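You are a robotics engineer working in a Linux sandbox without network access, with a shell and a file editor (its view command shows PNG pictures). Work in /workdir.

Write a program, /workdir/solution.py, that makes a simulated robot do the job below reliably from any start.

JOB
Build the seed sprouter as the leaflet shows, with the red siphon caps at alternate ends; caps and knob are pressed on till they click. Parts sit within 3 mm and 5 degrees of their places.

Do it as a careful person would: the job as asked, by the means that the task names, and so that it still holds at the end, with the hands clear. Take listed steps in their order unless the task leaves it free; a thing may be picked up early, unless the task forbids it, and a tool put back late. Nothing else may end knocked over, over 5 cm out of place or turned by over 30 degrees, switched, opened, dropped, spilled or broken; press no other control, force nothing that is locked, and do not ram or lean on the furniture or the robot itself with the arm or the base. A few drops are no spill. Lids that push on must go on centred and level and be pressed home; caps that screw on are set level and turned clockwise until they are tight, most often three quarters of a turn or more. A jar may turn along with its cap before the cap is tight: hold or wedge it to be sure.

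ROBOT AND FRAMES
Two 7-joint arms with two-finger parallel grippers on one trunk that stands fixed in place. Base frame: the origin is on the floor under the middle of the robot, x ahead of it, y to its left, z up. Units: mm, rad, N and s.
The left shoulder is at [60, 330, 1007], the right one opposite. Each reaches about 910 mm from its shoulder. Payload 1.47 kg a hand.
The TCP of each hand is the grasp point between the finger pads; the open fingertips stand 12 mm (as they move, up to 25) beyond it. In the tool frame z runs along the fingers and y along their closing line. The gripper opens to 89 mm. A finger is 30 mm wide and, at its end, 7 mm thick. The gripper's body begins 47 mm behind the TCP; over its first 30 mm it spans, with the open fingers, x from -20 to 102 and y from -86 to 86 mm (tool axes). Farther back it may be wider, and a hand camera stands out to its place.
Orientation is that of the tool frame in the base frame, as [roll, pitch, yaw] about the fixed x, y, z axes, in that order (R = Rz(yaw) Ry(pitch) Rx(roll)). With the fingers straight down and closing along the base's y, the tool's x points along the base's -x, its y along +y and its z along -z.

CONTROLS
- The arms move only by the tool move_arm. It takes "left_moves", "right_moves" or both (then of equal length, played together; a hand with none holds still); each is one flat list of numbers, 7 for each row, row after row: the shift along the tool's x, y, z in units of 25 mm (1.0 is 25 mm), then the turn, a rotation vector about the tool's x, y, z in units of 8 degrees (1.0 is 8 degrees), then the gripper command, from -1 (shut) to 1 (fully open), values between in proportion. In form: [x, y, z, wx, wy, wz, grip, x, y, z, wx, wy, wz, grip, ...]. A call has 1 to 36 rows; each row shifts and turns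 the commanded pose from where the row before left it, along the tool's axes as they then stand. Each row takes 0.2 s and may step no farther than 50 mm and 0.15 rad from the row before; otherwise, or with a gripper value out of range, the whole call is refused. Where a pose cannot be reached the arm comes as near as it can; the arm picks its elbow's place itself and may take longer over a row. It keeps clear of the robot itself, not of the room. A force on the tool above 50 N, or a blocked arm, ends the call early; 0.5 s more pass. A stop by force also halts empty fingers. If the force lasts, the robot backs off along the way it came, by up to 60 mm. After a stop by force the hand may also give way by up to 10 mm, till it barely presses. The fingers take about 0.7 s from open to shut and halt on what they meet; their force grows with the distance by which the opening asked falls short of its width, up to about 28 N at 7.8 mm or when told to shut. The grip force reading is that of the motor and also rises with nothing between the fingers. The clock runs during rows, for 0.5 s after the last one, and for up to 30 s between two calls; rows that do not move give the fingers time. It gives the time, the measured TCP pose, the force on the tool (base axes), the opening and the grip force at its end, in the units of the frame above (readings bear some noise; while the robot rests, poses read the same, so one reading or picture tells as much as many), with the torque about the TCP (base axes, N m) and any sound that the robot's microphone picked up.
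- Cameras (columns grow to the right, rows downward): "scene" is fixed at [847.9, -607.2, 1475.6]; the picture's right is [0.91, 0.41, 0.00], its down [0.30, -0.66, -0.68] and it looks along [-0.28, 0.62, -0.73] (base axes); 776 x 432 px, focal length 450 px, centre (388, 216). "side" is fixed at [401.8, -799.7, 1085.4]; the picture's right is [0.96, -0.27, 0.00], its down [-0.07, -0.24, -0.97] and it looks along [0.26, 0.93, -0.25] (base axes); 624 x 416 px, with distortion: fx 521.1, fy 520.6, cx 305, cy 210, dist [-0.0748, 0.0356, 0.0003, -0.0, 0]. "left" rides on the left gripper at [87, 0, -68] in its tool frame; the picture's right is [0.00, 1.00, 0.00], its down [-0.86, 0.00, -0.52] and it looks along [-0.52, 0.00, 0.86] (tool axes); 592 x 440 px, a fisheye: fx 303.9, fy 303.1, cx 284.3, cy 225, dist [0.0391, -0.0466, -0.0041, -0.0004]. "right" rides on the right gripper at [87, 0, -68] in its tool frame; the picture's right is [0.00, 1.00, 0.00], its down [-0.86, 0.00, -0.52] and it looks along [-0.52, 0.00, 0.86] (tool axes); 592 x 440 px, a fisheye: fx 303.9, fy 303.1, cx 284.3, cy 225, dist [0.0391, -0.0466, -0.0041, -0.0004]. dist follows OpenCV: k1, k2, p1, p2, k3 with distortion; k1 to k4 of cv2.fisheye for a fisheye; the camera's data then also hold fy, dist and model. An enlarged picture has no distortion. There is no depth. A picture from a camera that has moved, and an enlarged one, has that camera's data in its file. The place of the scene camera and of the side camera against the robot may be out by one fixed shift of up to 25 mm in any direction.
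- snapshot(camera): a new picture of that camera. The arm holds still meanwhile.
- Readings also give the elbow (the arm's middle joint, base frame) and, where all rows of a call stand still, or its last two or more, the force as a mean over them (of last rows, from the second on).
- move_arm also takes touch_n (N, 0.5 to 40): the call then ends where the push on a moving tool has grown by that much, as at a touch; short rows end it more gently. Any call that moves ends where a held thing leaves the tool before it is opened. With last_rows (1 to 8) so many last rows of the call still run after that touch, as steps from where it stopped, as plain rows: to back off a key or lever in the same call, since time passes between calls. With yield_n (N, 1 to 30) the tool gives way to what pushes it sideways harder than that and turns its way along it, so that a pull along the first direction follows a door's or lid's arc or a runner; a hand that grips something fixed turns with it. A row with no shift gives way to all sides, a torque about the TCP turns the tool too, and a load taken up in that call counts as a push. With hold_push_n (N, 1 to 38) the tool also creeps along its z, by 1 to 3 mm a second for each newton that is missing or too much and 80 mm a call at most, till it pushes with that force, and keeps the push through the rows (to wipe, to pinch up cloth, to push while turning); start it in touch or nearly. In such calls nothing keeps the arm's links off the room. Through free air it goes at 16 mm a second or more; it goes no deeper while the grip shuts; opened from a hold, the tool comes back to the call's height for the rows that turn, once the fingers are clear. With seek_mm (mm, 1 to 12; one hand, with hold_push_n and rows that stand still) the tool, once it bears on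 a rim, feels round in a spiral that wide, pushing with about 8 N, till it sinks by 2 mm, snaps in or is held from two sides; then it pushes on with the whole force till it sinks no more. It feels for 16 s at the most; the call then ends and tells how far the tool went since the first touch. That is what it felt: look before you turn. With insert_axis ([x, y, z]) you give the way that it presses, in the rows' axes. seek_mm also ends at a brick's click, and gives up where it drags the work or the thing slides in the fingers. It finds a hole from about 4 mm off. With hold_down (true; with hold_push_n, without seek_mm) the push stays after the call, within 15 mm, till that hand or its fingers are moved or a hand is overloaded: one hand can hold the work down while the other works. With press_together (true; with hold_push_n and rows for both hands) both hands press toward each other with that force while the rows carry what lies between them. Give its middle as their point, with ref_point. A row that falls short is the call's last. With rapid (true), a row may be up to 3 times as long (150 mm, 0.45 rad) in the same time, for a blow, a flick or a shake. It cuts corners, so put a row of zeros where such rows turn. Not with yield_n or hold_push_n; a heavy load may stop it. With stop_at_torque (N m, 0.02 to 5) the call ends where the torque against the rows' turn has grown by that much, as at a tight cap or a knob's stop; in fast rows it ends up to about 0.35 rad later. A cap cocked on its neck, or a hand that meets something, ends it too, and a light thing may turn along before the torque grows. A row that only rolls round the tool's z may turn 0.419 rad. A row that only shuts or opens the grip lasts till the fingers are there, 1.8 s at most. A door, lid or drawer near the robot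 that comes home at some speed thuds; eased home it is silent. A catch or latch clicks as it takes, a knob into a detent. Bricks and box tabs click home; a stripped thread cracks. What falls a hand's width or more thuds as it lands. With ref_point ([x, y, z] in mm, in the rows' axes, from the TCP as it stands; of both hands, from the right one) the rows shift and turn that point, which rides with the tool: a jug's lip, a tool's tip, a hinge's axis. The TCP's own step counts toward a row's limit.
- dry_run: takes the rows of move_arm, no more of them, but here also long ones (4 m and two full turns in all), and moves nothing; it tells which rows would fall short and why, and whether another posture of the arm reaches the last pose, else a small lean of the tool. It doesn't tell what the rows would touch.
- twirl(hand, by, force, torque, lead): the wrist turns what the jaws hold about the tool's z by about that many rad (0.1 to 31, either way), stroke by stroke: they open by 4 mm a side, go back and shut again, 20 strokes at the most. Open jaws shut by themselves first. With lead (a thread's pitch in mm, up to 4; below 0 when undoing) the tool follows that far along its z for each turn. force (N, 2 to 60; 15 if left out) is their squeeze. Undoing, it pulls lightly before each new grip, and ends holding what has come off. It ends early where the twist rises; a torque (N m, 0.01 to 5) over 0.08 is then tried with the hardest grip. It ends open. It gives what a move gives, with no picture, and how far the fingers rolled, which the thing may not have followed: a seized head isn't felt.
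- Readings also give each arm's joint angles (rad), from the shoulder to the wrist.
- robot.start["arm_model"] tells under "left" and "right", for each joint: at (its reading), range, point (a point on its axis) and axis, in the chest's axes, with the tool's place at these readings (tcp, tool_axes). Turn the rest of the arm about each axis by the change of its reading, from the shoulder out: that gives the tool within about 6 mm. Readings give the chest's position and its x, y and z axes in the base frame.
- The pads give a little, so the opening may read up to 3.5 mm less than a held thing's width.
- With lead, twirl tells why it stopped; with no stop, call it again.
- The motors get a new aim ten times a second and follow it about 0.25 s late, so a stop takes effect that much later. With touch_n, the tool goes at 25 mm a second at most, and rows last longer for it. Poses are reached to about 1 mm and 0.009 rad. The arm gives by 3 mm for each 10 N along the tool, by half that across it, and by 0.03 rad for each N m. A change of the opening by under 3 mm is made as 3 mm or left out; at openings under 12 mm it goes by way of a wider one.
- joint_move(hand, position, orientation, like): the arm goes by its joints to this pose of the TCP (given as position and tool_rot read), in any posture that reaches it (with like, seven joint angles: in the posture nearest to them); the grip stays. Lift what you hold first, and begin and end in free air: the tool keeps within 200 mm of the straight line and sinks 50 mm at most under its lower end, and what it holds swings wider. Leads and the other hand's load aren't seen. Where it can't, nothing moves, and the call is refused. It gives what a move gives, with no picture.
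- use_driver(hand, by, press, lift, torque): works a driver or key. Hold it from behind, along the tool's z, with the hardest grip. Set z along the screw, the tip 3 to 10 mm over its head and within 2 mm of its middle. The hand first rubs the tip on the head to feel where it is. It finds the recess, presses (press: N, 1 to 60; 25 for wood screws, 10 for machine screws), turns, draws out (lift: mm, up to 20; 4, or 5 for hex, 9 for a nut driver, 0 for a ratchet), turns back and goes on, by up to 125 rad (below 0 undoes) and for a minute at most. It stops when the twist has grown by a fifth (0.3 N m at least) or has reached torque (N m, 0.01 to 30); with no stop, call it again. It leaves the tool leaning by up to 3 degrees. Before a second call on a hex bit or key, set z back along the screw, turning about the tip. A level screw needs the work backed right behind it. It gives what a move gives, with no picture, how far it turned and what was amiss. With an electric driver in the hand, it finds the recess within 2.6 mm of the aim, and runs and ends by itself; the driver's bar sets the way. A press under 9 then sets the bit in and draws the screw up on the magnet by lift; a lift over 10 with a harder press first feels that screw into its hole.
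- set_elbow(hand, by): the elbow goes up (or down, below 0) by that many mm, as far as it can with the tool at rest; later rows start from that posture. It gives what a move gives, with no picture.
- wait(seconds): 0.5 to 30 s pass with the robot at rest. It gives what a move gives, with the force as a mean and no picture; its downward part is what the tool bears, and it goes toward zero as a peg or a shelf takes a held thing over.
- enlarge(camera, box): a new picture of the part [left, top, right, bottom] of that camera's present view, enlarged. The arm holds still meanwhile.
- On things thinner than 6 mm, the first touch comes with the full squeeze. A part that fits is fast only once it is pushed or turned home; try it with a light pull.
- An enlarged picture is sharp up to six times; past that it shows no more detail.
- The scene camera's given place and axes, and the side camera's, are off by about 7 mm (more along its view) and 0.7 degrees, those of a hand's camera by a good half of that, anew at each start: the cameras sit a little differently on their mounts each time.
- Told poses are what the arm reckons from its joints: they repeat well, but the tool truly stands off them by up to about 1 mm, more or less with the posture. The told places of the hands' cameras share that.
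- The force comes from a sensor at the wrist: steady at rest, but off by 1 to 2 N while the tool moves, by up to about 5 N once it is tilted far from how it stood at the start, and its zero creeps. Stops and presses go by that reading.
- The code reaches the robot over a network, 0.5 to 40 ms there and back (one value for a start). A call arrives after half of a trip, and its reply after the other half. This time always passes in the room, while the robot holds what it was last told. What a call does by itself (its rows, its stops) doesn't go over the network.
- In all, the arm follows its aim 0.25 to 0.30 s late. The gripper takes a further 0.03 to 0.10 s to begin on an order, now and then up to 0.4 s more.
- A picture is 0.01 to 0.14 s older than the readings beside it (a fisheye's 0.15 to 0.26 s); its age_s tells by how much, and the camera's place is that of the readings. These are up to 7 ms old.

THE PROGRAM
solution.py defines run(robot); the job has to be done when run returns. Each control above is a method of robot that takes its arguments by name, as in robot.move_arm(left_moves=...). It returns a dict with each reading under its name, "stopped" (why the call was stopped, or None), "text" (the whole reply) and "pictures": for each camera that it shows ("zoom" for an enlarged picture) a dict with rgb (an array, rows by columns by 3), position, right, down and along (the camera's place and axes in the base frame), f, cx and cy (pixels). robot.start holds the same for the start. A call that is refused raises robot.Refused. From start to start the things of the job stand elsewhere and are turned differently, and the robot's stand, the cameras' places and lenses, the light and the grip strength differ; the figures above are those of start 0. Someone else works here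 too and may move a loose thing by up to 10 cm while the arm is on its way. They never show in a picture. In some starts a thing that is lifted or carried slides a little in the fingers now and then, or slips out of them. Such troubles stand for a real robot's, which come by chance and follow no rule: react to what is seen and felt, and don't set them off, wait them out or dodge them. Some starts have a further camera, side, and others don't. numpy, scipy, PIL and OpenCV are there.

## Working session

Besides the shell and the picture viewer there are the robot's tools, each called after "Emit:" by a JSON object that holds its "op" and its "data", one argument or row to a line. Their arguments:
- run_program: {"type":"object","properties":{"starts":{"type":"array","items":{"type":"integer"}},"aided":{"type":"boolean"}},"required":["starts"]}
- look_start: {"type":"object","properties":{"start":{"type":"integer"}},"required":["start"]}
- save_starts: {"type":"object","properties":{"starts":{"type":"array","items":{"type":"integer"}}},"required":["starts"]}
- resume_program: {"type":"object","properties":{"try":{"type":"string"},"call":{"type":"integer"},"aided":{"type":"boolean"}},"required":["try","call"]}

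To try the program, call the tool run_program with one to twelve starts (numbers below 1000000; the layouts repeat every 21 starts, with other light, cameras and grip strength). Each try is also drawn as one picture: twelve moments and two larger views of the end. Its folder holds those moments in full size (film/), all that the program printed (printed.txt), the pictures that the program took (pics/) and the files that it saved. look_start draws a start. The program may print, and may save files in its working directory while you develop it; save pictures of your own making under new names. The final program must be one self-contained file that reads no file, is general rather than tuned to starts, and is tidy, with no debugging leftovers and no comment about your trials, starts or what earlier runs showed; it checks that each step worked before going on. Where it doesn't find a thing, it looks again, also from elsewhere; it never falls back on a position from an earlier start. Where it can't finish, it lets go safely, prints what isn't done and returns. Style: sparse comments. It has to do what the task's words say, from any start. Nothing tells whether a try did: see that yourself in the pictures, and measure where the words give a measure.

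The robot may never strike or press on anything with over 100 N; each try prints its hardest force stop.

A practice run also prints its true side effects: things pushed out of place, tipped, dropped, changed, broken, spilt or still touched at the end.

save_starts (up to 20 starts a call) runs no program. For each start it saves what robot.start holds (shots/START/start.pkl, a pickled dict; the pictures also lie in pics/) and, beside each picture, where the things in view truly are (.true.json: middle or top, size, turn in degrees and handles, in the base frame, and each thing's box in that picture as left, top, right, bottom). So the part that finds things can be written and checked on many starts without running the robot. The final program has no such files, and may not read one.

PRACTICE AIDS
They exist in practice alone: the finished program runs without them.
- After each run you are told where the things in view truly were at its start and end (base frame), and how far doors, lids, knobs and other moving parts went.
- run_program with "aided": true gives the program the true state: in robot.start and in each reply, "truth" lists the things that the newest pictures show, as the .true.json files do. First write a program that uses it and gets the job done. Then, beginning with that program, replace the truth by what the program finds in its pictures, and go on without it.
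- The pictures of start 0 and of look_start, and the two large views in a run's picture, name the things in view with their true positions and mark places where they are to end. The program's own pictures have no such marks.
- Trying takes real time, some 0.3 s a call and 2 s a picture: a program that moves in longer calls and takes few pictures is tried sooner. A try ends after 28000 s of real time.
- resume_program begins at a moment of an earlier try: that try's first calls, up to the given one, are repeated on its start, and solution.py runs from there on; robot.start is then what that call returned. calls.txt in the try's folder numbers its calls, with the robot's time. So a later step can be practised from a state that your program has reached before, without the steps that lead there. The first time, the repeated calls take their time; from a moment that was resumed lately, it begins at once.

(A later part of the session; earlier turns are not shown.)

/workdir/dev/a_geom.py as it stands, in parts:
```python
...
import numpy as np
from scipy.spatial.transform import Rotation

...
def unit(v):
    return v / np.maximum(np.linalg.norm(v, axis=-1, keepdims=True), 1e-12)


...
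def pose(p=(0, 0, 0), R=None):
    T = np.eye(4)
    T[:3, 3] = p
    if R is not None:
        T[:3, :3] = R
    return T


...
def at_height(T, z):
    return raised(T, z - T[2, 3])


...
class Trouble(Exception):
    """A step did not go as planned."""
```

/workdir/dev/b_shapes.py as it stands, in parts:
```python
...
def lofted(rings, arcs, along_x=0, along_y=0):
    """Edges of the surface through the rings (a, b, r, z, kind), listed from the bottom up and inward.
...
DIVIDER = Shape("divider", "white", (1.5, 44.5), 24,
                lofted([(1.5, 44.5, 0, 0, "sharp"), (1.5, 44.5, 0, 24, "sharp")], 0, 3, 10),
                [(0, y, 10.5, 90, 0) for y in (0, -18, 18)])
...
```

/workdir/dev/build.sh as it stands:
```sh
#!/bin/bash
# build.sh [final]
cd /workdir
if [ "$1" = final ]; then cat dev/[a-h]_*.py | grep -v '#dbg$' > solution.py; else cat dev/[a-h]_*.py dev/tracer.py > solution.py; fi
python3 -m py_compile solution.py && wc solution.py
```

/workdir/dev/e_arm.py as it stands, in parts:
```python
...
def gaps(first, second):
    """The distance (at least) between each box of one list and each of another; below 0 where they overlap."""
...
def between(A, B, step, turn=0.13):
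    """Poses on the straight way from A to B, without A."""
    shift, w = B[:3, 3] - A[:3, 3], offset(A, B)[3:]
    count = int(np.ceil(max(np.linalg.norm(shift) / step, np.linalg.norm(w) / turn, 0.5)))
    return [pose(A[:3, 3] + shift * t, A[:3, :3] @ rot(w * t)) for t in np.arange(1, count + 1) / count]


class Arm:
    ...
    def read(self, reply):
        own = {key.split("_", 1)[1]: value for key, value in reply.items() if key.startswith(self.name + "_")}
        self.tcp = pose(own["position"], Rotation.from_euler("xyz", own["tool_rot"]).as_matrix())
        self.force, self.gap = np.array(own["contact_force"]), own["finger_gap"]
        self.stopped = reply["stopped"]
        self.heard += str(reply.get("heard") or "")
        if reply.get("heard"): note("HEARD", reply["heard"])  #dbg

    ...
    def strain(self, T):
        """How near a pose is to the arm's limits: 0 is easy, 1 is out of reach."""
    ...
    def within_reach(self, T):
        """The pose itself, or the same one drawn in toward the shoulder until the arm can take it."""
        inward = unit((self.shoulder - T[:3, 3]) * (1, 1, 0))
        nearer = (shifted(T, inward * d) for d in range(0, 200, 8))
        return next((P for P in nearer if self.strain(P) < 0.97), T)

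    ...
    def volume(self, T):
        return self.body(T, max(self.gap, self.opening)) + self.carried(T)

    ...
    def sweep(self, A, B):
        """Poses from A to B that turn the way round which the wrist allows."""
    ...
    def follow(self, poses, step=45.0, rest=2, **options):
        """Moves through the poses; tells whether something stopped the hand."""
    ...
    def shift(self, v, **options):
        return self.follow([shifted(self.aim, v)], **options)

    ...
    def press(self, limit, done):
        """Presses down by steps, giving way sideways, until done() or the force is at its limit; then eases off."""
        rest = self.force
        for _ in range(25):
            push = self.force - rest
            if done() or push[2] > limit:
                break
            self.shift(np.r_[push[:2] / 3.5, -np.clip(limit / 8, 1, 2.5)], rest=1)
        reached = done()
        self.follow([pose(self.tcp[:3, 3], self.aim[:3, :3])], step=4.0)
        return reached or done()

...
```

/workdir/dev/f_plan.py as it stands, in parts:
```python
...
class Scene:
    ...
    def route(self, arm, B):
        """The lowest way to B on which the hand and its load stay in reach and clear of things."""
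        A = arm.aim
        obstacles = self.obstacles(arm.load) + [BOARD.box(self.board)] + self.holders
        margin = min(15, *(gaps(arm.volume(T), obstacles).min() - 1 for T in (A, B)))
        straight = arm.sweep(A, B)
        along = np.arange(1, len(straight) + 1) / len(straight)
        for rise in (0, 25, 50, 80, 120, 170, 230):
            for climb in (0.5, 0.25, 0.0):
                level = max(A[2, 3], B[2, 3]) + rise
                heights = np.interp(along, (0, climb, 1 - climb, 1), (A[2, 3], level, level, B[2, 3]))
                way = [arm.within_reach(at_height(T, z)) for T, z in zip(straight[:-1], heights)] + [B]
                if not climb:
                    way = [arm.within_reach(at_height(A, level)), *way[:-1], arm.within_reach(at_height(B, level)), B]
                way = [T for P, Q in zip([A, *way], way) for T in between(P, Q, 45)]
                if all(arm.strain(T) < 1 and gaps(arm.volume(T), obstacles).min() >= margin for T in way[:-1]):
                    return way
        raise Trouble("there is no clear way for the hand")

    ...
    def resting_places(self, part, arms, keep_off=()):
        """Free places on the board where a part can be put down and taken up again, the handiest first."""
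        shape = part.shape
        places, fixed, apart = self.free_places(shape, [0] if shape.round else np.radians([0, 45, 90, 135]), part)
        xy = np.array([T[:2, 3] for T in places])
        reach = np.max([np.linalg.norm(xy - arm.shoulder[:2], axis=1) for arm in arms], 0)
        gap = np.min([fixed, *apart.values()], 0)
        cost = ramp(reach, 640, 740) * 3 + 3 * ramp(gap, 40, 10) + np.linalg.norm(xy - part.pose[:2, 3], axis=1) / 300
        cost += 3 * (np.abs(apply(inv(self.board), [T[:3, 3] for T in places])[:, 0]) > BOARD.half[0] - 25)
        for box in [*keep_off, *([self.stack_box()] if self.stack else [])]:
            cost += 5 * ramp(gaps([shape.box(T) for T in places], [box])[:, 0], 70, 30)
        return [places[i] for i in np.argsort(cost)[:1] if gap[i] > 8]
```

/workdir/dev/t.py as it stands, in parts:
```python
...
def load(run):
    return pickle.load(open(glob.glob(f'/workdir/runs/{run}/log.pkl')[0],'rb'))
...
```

```bash
cd /workdir/dev; cat > /tmp/a.py <<'E'
exec(open('/workdir/dev/t.py').read())
for run,rg in (('008_start3',(98,115)),('008_start3',(352,363)),('008_start3',(279,289)),('008_start7',(340,351))):
    L=load(run); print(run)
    for n in L['notes']:
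        w=n.split()
        if w[0].isdigit() and rg[0]<=int(w[0])<=rg[1] and w[1]=='move':
            r=L['calls'][int(w[0])-1][2]; h=w[2]
            print(w[0],h,' '.join(w[3:6]),r[h+'_position'],r[h+'_contact_force'],r[h+'_moment'],' '.join(w[9:12]),r.get('heard'))
E
python3 /tmp/a.py
```

```text
008_start3
98 left [579.2 157.4 842.3] [581.2, 157.8, 841.6] [0.4, 0.4, -0.2] [-0.05, 0.07, 0.0] 0.3 -0.1 -0.3] None
99 left [578.7 157.4 842.7] [579.9, 157.8, 842.7] [0.3, -0.2, -0.6] [0.04, 0.06, 0.0] 0.2 0.1 -0.5] None
100 left [579.5 157.3 842.1] [581.2, 157.9, 841.6] [0.0, 0.1, 0.0] [-0.02, 0.0, 0.0] 0.1 0.4 -0.2] None
101 left [579.5 157.3 820.1] [581.3, 157.6, 835.6] [0.4, -0.1, 0.0] [0.01, 0.07, 0.0] -0.1 0.3 -0.2] None
102 left [579.5 157.3 834.1] [581.5, 157.5, 835.7] [-0.1, 0.0, 2.6] [0.03, 0.1, 0.0] 0.1 0.3 -0.2] None
103 left [579.4 157.3 832.6] [581.5, 157.5, 835.6] [-1.9, 0.4, 6.2] [0.05, 0.16, 0.0] -0.1 0.4 -0.2] None
104 left [578.7 157.5 831.1] [579.8, 157.6, 831.3] [0.3, 0.5, -0.3] [-0.08, 0.04, 0.0] 0.1 0.3 -0.2] None
105 left [578.7 157.7 829.6] [580.8, 158.1, 830.5] [0.0, 0.1, -0.4] [-0.02, -0.01, 0.0] 0.1 0.3 -0.2] None
106 left [580.8 158.1 830.5] [582.0, 158.3, 830.6] [-0.3, -0.4, -0.3] [-0.01, 0.05, 0.0] 0.1 0.3 -0.2] None
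107 left [580.8 158.1 828.0] [582.4, 158.6, 828.2] [0.0, 0.3, 0.0] [-0.04, 0.05, 0.0] 0.1 0.3 -0.2] None
108 left [580.9 158.3 825.5] [582.5, 158.4, 827.7] [-1.3, 0.3, 2.7] [-0.02, 0.05, 0.01] 0.1 0.4 -0.2] None
109 left [580.6 158.5 823.0] [582.3, 158.4, 827.5] [-1.6, 0.2, 6.4] [-0.02, 0.08, 0.01] 0.2 0.4 -0.2] None
110 left [580.2 158.7 820.5] [582.5, 158.5, 827.4] [-4.4, 1.0, 12.0] [-0.02, 0.13, 0.01] 0.2 0.5 -0.2] None
111 left [579.1 159.1 818.0] [582.5, 158.6, 827.3] [-2.2, -0.3, 13.9] [-0.03, 0.11, 0.01] 0.5 0.6 -0.2] None
112 left [578.5 159.1 815.5] [582.1, 158.5, 826.1] [-3.3, 1.0, 15.4] [-0.04, 0.08, 0.02] 0.5 0.6 -0.2] snap
113 left [582.1 158.5 826.1] [583.8, 158.7, 826.2] [-0.9, 0.3, 0.2] [-0.07, -0.04, -0.02] 0.1 0.4 -0.2] None
114 left [582.1 158.5 826.1] [583.9, 158.7, 826.1] [0.0, 0.2, -0.3] [-0.04, 0.0, 0.0] 0.1 0.4 -0.2] None
115 left [582.1 158.5 871.1] [583.4, 158.5, 871.7] [0.2, 0.1, -0.5] [-0.03, 0.04, -0.01] 0.2 0.4 -0.2] None
008_start3
352 left [586.6 114.0 991.7] [586.8, 112.4, 989.9] [0.1, 0.5, -0.2] [-0.07, 0.03, -0.02] -0.1 0.5 0.0] None
353 left [586.6 114.0 978.7] [586.6, 112.4, 977.0] [0.5, 0.0, 0.1] [0.0, 0.08, -0.02] -0.1 0.5 0.0] None
354 left [586.6 114.0 956.7] [586.7, 112.1, 963.6] [0.1, 0.0, 0.6] [0.01, 0.03, -0.01] -0.1 0.5 0.0] None
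355 left [586.6 114.0 961.1] [586.8, 112.1, 963.6] [-0.6, 0.5, 3.3] [0.0, 0.07, -0.01] -0.1 0.5 0.0] None
356 left [586.4 114.1 958.6] [586.9, 112.1, 963.5] [-0.9, 0.3, 6.9] [-0.01, 0.04, -0.01] -0.0 0.6 0.0] None
357 left [586.1 114.2 956.1] [587.1, 112.1, 963.4] [-1.6, 0.5, 9.6] [0.02, 0.11, -0.01] -0.0 0.6 0.0] None
358 left [585.6 114.4 953.6] [587.2, 112.1, 963.3] [-2.2, 0.5, 13.2] [0.01, 0.11, -0.01] -0.0 0.9 0.1] None
359 left [585.0 114.5 951.1] [587.5, 111.9, 963.3] [-2.4, 1.4, 15.5] [0.03, 0.09, -0.01] 0.2 0.9 0.0] None
360 left [584.2 114.9 948.6] [587.0, 112.2, 961.8] [-1.2, 1.1, 16.4] [-0.03, 0.06, -0.05] 0.2 1.1 0.1] snap
361 left [587.0 112.2 961.8] [587.2, 110.9, 962.2] [-0.8, 2.1, 0.8] [0.01, -0.01, -0.01] -0.1 0.2 0.0] None
362 left [587.0 112.2 961.8] [587.2, 110.9, 962.2] [0.1, 0.2, 0.2] [-0.02, 0.03, -0.02] -0.1 0.2 0.0] None
363 left [587.0 112.2 989.8] [587.3, 110.7, 989.8] [0.2, -0.1, -0.1] [0.02, 0.03, -0.01] -0.1 0.2 0.0] None
008_start3
279 left [585.4 161.5 911.9] [586.5, 161.1, 910.9] [0.7, 0.3, 0.1] [-0.02, 0.09, -0.03] 0.5 0.2 -0.2] None
280 left [585.0 161.1 912.2] [585.9, 159.9, 910.7] [0.6, 0.1, 0.1] [0.0, 0.07, -0.02] 0.1 0.0 -0.0] None
281 left [585.0 161.1 890.2] [586.3, 160.5, 897.0] [0.3, 0.2, 0.7] [0.0, 0.06, -0.01] 0.1 0.0 -0.0] None
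282 left [585.0 161.1 894.5] [586.5, 160.4, 896.8] [-0.7, 0.6, 3.3] [-0.02, 0.1, -0.01] 0.1 0.1 -0.0] None
283 left [584.7 161.2 892.0] [586.6, 160.5, 896.7] [-1.6, 0.4, 7.3] [-0.03, 0.11, -0.01] 0.3 0.2 0.1] None
284 left [584.2 161.3 889.5] [586.8, 160.6, 896.6] [-2.9, 0.6, 10.4] [-0.03, 0.16, -0.01] 0.3 0.2 0.1] None
285 left [583.2 161.4 887.0] [586.8, 160.6, 896.3] [-2.6, 1.1, 14.2] [-0.02, 0.17, -0.02] 0.6 0.3 0.1] None
286 left [582.4 161.6 884.5] [586.2, 160.8, 895.3] [-1.3, 0.4, 15.6] [-0.01, 0.12, 0.01] 0.9 0.5 -0.0] snap
287 left [586.2 160.8 895.3] [586.8, 160.4, 895.5] [-1.0, 1.2, 1.0] [-0.03, 0.03, 0.02] 0.4 0.1 -0.1] None
288 left [586.2 160.8 895.3] [586.8, 160.4, 894.6] [0.4, 0.3, 0.0] [-0.02, 0.05, 0.0] 0.4 0.1 -0.1] None
289 left [586.2 160.8 940.3] [586.7, 160.6, 940.1] [0.3, 0.4, -0.4] [-0.06, 0.03, -0.01] 0.4 0.1 -0.1] None
008_start7
340 right [579.9 -37.7 973.2] [581.3, -37.6, 973.0] [-0.3, -0.2, 0.3] [0.03, -0.04, 0.0] -0.1 0.5 0.5] None
341 right [580.3 -37.9 973.5] [582.1, -37.5, 973.8] [-0.4, -0.1, 0.2] [0.03, -0.06, 0.0] -0.1 0.5 0.1] None
342 right [580.0 -38.3 973.0] [582.1, -38.6, 972.9] [-0.7, 0.2, 0.2] [-0.01, -0.11, 0.01] -0.2 0.5 0.3] None
343 right [580.0 -38.3 951.0] [582.0, -38.2, 960.2] [-0.8, 0.0, 1.1] [0.01, -0.07, 0.0] -0.2 0.5 0.3] None
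344 right [580.0 -38.3 957.7] [582.2, -38.1, 960.1] [-1.0, -0.1, 3.4] [-0.01, -0.07, 0.0] -0.2 0.6 0.3] None
345 right [579.9 -38.3 955.2] [582.7, -37.7, 960.1] [-2.0, -0.6, 7.3] [-0.05, -0.03, 0.0] -0.2 0.7 0.3] None
346 right [579.6 -38.5 952.7] [582.7, -37.7, 960.0] [-1.7, -0.3, 9.5] [-0.02, -0.05, 0.0] -0.0 1.0 0.3] None
347 right [579.3 -38.6 950.2] [582.7, -37.5, 959.9] [-1.5, -0.8, 13.0] [-0.02, -0.06, 0.0] -0.0 1.2 0.4] None
348 right [579.1 -38.8 947.7] [582.4, -37.6, 958.7] [-2.4, -1.4, 14.7] [-0.04, -0.07, 0.0] -0.0 1.2 0.4] snap
349 right [582.4 -37.6 958.7] [583.9, -37.6, 959.0] [-1.2, -0.1, 0.8] [0.04, -0.12, 0.0] -0.0 0.6 0.3] None
350 right [582.4 -37.6 958.7] [583.9, -37.7, 958.7] [-0.5, 0.0, 0.4] [0.02, -0.09, 0.0] -0.0 0.6 0.3] None
351 right [582.4 -37.6 986.7] [583.4, -37.7, 986.3] [-0.4, 0.2, 0.2] [-0.02, -0.06, 0.0] -0.0 0.6 0.3] None
```

```bash
cd /workdir/dev; python3 - <<'E'
def sub(f,a,b):
    s=open(f).read(); assert s.count(a)==1,(f,a,s.count(a)); open(f,'w').write(s.replace(a,b))
sub('b_shapes.py','''lofted([(1.5, 44.5, 0, 0, "sharp"), (1.5, 44.5, 0, 24, "sharp")], 0, 3, 10),''',
'''lofted([(0.95, 42.6, 0, 0, "sharp"), (1.5, 44.6, 0, 2, "smooth"),
                        (1.5, 44.6, 0, 22, "smooth"), (0.95, 42.6, 0, 24, "sharp")], 0, 2, 10),''')
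sub('e_arm.py','''        rest = self.force
        for _ in range(25):''','''        rest, start = self.force, self.aim
        inward = unit(self.shoulder[:2] - start[:2, 3])
        step = np.clip(limit / 8, 1, 2.5)
        for _ in range(25):''')
sub('e_arm.py','''self.shift(np.r_[push[:2] / 3.5, -np.clip(limit / 8, 1, 2.5)], rest=1)''','''self.shift(np.r_[push[:2] / 3.5 + 0.12 * step * inward * (push[2] > 2), -step], rest=1)''')
sub('e_arm.py','''self.follow([pose(self.tcp[:3, 3], self.aim[:3, :3])], step=4.0)''','''self.follow([at_height(start, self.tcp[2, 3])], step=4.0)''')
s=open('f_plan.py').read()
a=s.index('        margin = min(15, *(gaps'); b=s.index('        raise Trouble("there is no clear way')
s=s[:a]+'''        least = min(12, *(gaps(arm.volume(T), obstacles).min() - 1 for T in (A, B)))

        def clear(T, margin):
            return arm.strain(T) < 1 and gaps(arm.volume(T), obstacles).min() >= margin

        def lowest(T, floor):
            heights = floor + np.arange(0, 300, 15)
            return next((z for z in heights if clear(arm.within_reach(at_height(T, z)), 20)), floor)

        straight = [A, *arm.sweep(A, B)]
        for rise in (0, 40, 100, 170, 240):
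            heights = [lowest(T, rise + (min(A[2, 3], B[2, 3]) if arm.load else T[2, 3])) for T in straight[1:-1]]
            heights = maximum_filter1d([A[2, 3], *heights, B[2, 3]], 3)
            way = [arm.within_reach(at_height(T, z)) for T, z in zip(straight, heights)] + [B]
            way = [T for P, Q in zip([A, *way], way) if np.abs(P - Q).max() > 1e-6 for T in between(P, Q, 45)]
            if all(clear(T, least) for T in way[:-1]):
                return way
'''+s[b:]
s=s.replace('''        return [places[i] for i in np.argsort(cost)[:1] if gap[i] > 8]''','''        cost[gap < 8] = np.inf
        best = []
        while len(best) < 3 and cost.min() < np.inf:
            best.append(places[np.argmin(cost)])
            cost[np.linalg.norm(xy - best[-1][:2, 3], axis=1) < 25] = np.inf
        return best''')
open('f_plan.py','w').write(s)
sub('a_geom.py','from scipy.spatial.transform','from scipy.ndimage import maximum_filter1d\nfrom scipy.spatial.transform')
E
cat /tmp/plan_test.py; cat /tmp/y.py
```

```text
exec(open('/workdir/dev/t.py').read())
import json,time
DEG=np.array(D)
def note(*a): pass
NM={'drip basin':BASIN,'seed tray':TRAY,'water tank':TANK,'sprouter lid':LID,'divider':DIVIDER,'siphon cap':CAP,'lid knob':KNOB}
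class R: pass
for n in range(20):
    T={}
    for f in glob.glob(f'/workdir/shots/{n}/pics/*.true.json'):
        d=json.load(open(f)); d=d if isinstance(d,list) else d.get('things',d)
        for t in d: T[(t['name'],tuple(t['centre']))]=t
    r=R(); r.start=pickle.load(open(f'/workdir/shots/{n}/start.pkl','rb'))
    arms=[Arm(r,'right'),Arm(r,'left')]
    S=Scene()
    for k,t in T.items():
        if k[0] in NM:
            sh=NM[k[0]]; h=19 if sh is LID else sh.height
            S.loose.append(Part(sh,flat(*t['centre'][:2],t['centre'][2]-h/2,np.radians(t['yaw']))))
    dv=sorted([p.pose[:3,3] for p in S.loose if p.shape is DIVIDER],key=lambda p:p[1])
    S.board=flat(dv[0][0]-60,dv[0][1]+360,740)
    S.holders=[(p.pose@pose((0,0,4)),np.array([8,35,4.])) for p in S.loose if p.shape is DIVIDER]
    basin=[p for p in S.loose if p.shape is BASIN][0]
    t0=time.time()
    site,near=S.building_site(basin,arms)
    out='%2d site %s y%.0f R%.0f L%.0f'%(n,site[:2,3].round(),np.degrees(yaw_of(site)),*[np.linalg.norm(site[:2,3]-a.shoulder[:2]) for a in arms])
    def do(p,targets):
        global out
        c,pl=S.plan(p,targets,arms)
        if not pl: out+=' NOPLAN(%s)'%p.shape.name; return None
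        arm,G,P,Q=pl
        out+=' %s%s%.0f'%(p.shape.name.split()[-1][0].upper(),arm.name[0],180-tilt_of(G))
        arm.opening=arm.gap=opening_for(p.shape)
        try:
            arm.aim=arm.home; S.route(arm,raised(P@G,40))
            arm.aim=raised(P@G,40); arm.load,arm.held=p,inv(G); S.route(arm,raised(Q@G,50))
        except Trouble: out+='!route'
        arm.load=None
        return Q
    for p in near:
        p.pose=do(p,S.resting_places(p,arms,[BASIN.box(site)]))
    out+=' |'
    S.top=do(basin,[site]); S.loose.remove(basin); S.stack=[BASIN]
    for sh in ORDER:
        p=min([p for p in S.loose if p.shape is sh],key=lambda p:np.linalg.norm(p.pose[:2,3]-S.top[:2,3]))
        seat={CAP:flat(44,0,7.4),DIVIDER:flat(0,0,7.4),KNOB:flat(0,0,8)}.get(sh,flat(0,0,S.stack[-1].height-5,np.pi))
        Q=do(p,[S.top@seat]); S.loose.remove(p)
        if sh in (TRAY,TANK,LID): S.stack.append(sh); S.top=S.top@seat
    print(out,'%.1fs'%(time.time()-t0))
exec(open('/workdir/dev/t.py').read())
import time
NM={'drip basin':BASIN,'seed tray':TRAY,'water tank':TANK,'sprouter lid':LID,'divider':DIVIDER,'siphon cap':CAP,'lid knob':KNOB}
for s in (0,4,14):
    L=pickle.load(open(f'/workdir/runs/006_start{s}/log.pkl','rb'))
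    X={h:fcal(L,h) for h in ('left','right')}
    V=[View(l[3],camera_pose(l[3])@X[l[1]],hand_boxes(l[2],88.8)) for l in L if l[0]=='survey']
    t0=time.time(); B=find_board([V[1],V[4]]); print(s,'board',B[:3,3],np.degrees(yaw_of(B)),time.time()-t0)
    F=find_parts(V,B,{BASIN:1,TRAY:3,TANK:1,LID:1,DIVIDER:3,CAP:3,KNOB:1},None); print(time.time()-t0)
    for sh,Ts in F.items():
        o=[]
        for T in Ts:
            c=apply(T,sh.middle); t=min([t for t in things(L) if NM.get(t['name']) is sh],key=lambda t:np.linalg.norm(c-t['centre']))
            o.append('%s y%.0f t%.0f/%d'%(np.round(c-t['centre']).astype(int),np.degrees(wrap(yaw_of(T)-np.radians(t['yaw']),np.pi)),tilt_of(T),t['tilt']))
        print('  ',sh.name,'; '.join(o))
```

```bash
cd /workdir/dev; cp /tmp/plan_test.py plan_test.py; cp /tmp/y.py survey_test.py; sed -i "s/^        p.pose=do(p,S.resting_places(p,arms,\[BASIN.box(site)\]))/        q=do(p,S.resting_places(p,arms,[BASIN.box(site)])); p.pose=p.pose if q is None else q/; s/out+='!route'/out+='!route%d'%(arm.load is not None)/" plan_test.py; (python3 survey_test.py > /tmp/s.txt &) ; timeout 550 python3 plan_test.py; cat /tmp/s.txt
```

```text
 0 site [575.   6.] y90 R615 L608 Cr0 | Bl0 Tl0 Dr0 Cr0 Tl0 Dr0 Cr0 Tl0 Dr0 Cr0 Tl0 Lr8 Kr16 4.4s
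 1 site [589.  50.] y90 R651 L598 | Bl0 Tl0 Dr0 Cl0 Tl0 Dr0 Cr0 Tl0 Dr0 Cr0 Tl0 Lr8 Kr8 4.7s
 2 site [579.  70.] y90 R655 L580 | Bl0 Tl0 Dr8 Cr0 Tl0 Dr0 Cl0 Tl16 Dr0 Cr0 Tl0 Lr16 Kr8 4.2s
 3 site [577. 113.] y90 R681 L561 | Bl0 Tl0 Dr8 Cl0 Tl0 Dr8 Cl0 Tl0 Dr8 Cl16 Tl0 Lr16 Kl8 4.4s
 4 site [579. 100.] y90 R674 L568 Cr0 | Bl0 Tl0 Dr8 Cl0 Tl0 Dr8 Cr0 Tl0 Dr8 Cl0 Tl0 Lr16!route1 Kr8 4.0s
 5 site [579.  60.] y90 R649 L585 Cr0 | Bl0 Tl0 Dr8 Cl0 Tl0 Dr0 Cr0 Tl0 Dr0 Cl8 Tl0 Lr16 Kr8 4.9s
 6 site [579. 120.] y90 R687 L560 Cl0 Cl0 | Bl0 Tl0 Dr16 Cl0 Tl0 Dr8 Cl0 Tl8 Dr8 Cl0 Tl0 Ll16 Kl8 4.5s
 7 site [577. -37.] y90 R595 L634 Cl0 | Bl0 Tl0 Dr8 Cl0 Tl0 Dr8 Cl0 Tl0 Dr8 Cr0 Tl0 Ll16 Kr0 4.1s
 8 site [579.  46.] y90 R641 L592 Cr0 | Bl0 Tl0 Dr0 Cr0 Tl0 Dr0 Cl0 Tl0 Dr0 Cr0 Tl0 Lr8 Kr0 3.9s
 9 site [579. 100.] y90 R674 L568 | Bl0 Tl0 Dr8 Cl0 Tl0 Dr8 Cr0 Tl16 Dr8 Cl8 Tl0 Lr16 Kr8 4.2s
10 site [579.  10.] y90 R621 L610 Cr0 | Bl0 Tl0 Dr0 Cr0 Tl0 Dr0 Cr0 Tl0 Dr0 Cr0 Tl0 Lr8 Kr0 3.5s
11 site [ 579. -100.] y90 R568 L674 Kr0 | Bl0 Tl0 Dr8 Cr0 Tl8 Dr8 Cr0 Tl24 Dr16 Cr8 Tl0 Ll16 Kr0 3.9s
12 site [574.   4.] y90 R613 L609 Cr0 | Bl8 Tl0 Dr0 Cr0 Tl0 Dr0 Cr0 Tl0 Dr0 Cr0 Tl0 Lr8 Kr0 3.3s
13 site [579.  90.] y90 R668 L571 Cl0 | Bl0 Tl0 Dr8 Cr0 Tl0 Dr8 Cl0 Tl0 Dr8 Cr0 Tl0 Ll16 Kl0 4.5s
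14 site [579.  90.] y90 R668 L572 Cl0 | Bl0 Tl0 Dr8 Cl0 Tl0 Dr8 Cl0 Tl0 Dr8 Cr0 Tl0 Ll16 Kr8 4.5s
15 site [579. -20.] y90 R605 L626 Cl0 Cl0 | Bl0 Tl0 Dr16 Cr0 Tl0 Dr8 Cl0 Tl8 Dr8 Cl0 Tl0 Ll16 Kr0 3.6s
16 site [581. -37.] y90 R598 L637 Cl0 Cl8 | Bl0 Tl0 Dr8 Cl0 Tl0 Dr8 Cl0 Tl16 Dr8 Cl0 Tl0 Ll16 Kr0 3.7s
17 site [577. 115.] y90 R682 L560 Cl0 | Bl0 Tl0 Dr8 Cr0 Tl0 Dr8 Cl0 Tl0 Dr8 Cr0 Tl0 Lr16 Kr16 4.6s
18 site [576.  87.] y90 R663 L570 Cr0 | Bl0 Tl0 Dr8 Cl0 Tl0 Dr8 Cr0 Tl0 Dr8 Cl8 Tl0 Lr16 Kr8 4.1s
19 site [577.  80.] y90 R660 L574 Cr0 | Bl0 Tl0 Dr8 Cr0 Tl0 Dr8 Cl0 Tl0 Dr8 Cr0 Tl0 Ll24 Kr8 4.4s
0 board [672.01  17.5  738.03] 0.49519313783576296 0.6476209163665771
10.567558765411377
   drip basin [0 2 0] y-0 t0/0
   seed tray [1 2 0] y0 t2/0; [0 3 0] y1 t1/0; [1 2 1] y0 t2/0
   water tank [-1  1  1] y-0 t13/11
   lid [-2  1 -3] y-0 t1/0
   divider [-1  1 -2] y-0 t1/0; [-1  2 -3] y-0 t1/0; [-2  1 -2] y-0 t1/0
   siphon cap [-1  2 -1] y90 t0/0; [-1  2  1] y-45 t0/0; [0 2 1] y29 t0/0
   knob [-1  1 -2] y-5 t0/0
4 board [673.36 170.05 739.69] -0.23084476048662714 0.6558742523193359
11.422735691070557
   drip basin [-1 -1  2] y-0 t1/0
   seed tray [ 0 -1  0] y-0 t1/0; [ 0 -2  0] y1 t17/15; [ 0 -1  0] y-1 t1/0
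   water tank [ 1 -1  1] y-1 t13/12
   lid [-2  0 -2] y-1 t1/0
   divider [-3  0  3] y-0 t2/0; [-2  1  3] y0 t4/0; [-13 192   0] y-5 t0/0; [-2  0  0] y0 t2/0
   siphon cap [-1  0  1] y67 t0/0; [-1  0  2] y77 t0/0; [-1  0  2] y31 t0/0; [  98 -224    5] y31 t0/0
   knob [-2  0  1] y-31 t1/0
14 board [673.02 169.96 737.37] 0.03705329665730575 0.6659755706787109
10.609969139099121
   drip basin [0 0 1] y0 t0/0
   seed tray [-1  0 -1] y0 t1/0; [-1  0  0] y0 t1/0; [-1  2 -4] y-1 t11/11
   water tank [-1  0 -1] y1 t1/0
   lid [ 0  0 -4] y0 t1/0
   divider [0 1 0] y-0 t5/0; [ 0  0 -1] y-0 t0/0; [ 0  0 -1] y-0 t1/0
   siphon cap [0 0 1] y74 t0/0; [0 0 1] y33 t1/0; [0 0 1] y0 t0/0; [  40 -168    5] y74 t0/0
   knob [ 0  1 -1] y25 t1/180
```

```bash
cd /workdir/dev; ./build.sh
```

```text
 1344  8118 62721 solution.py
```

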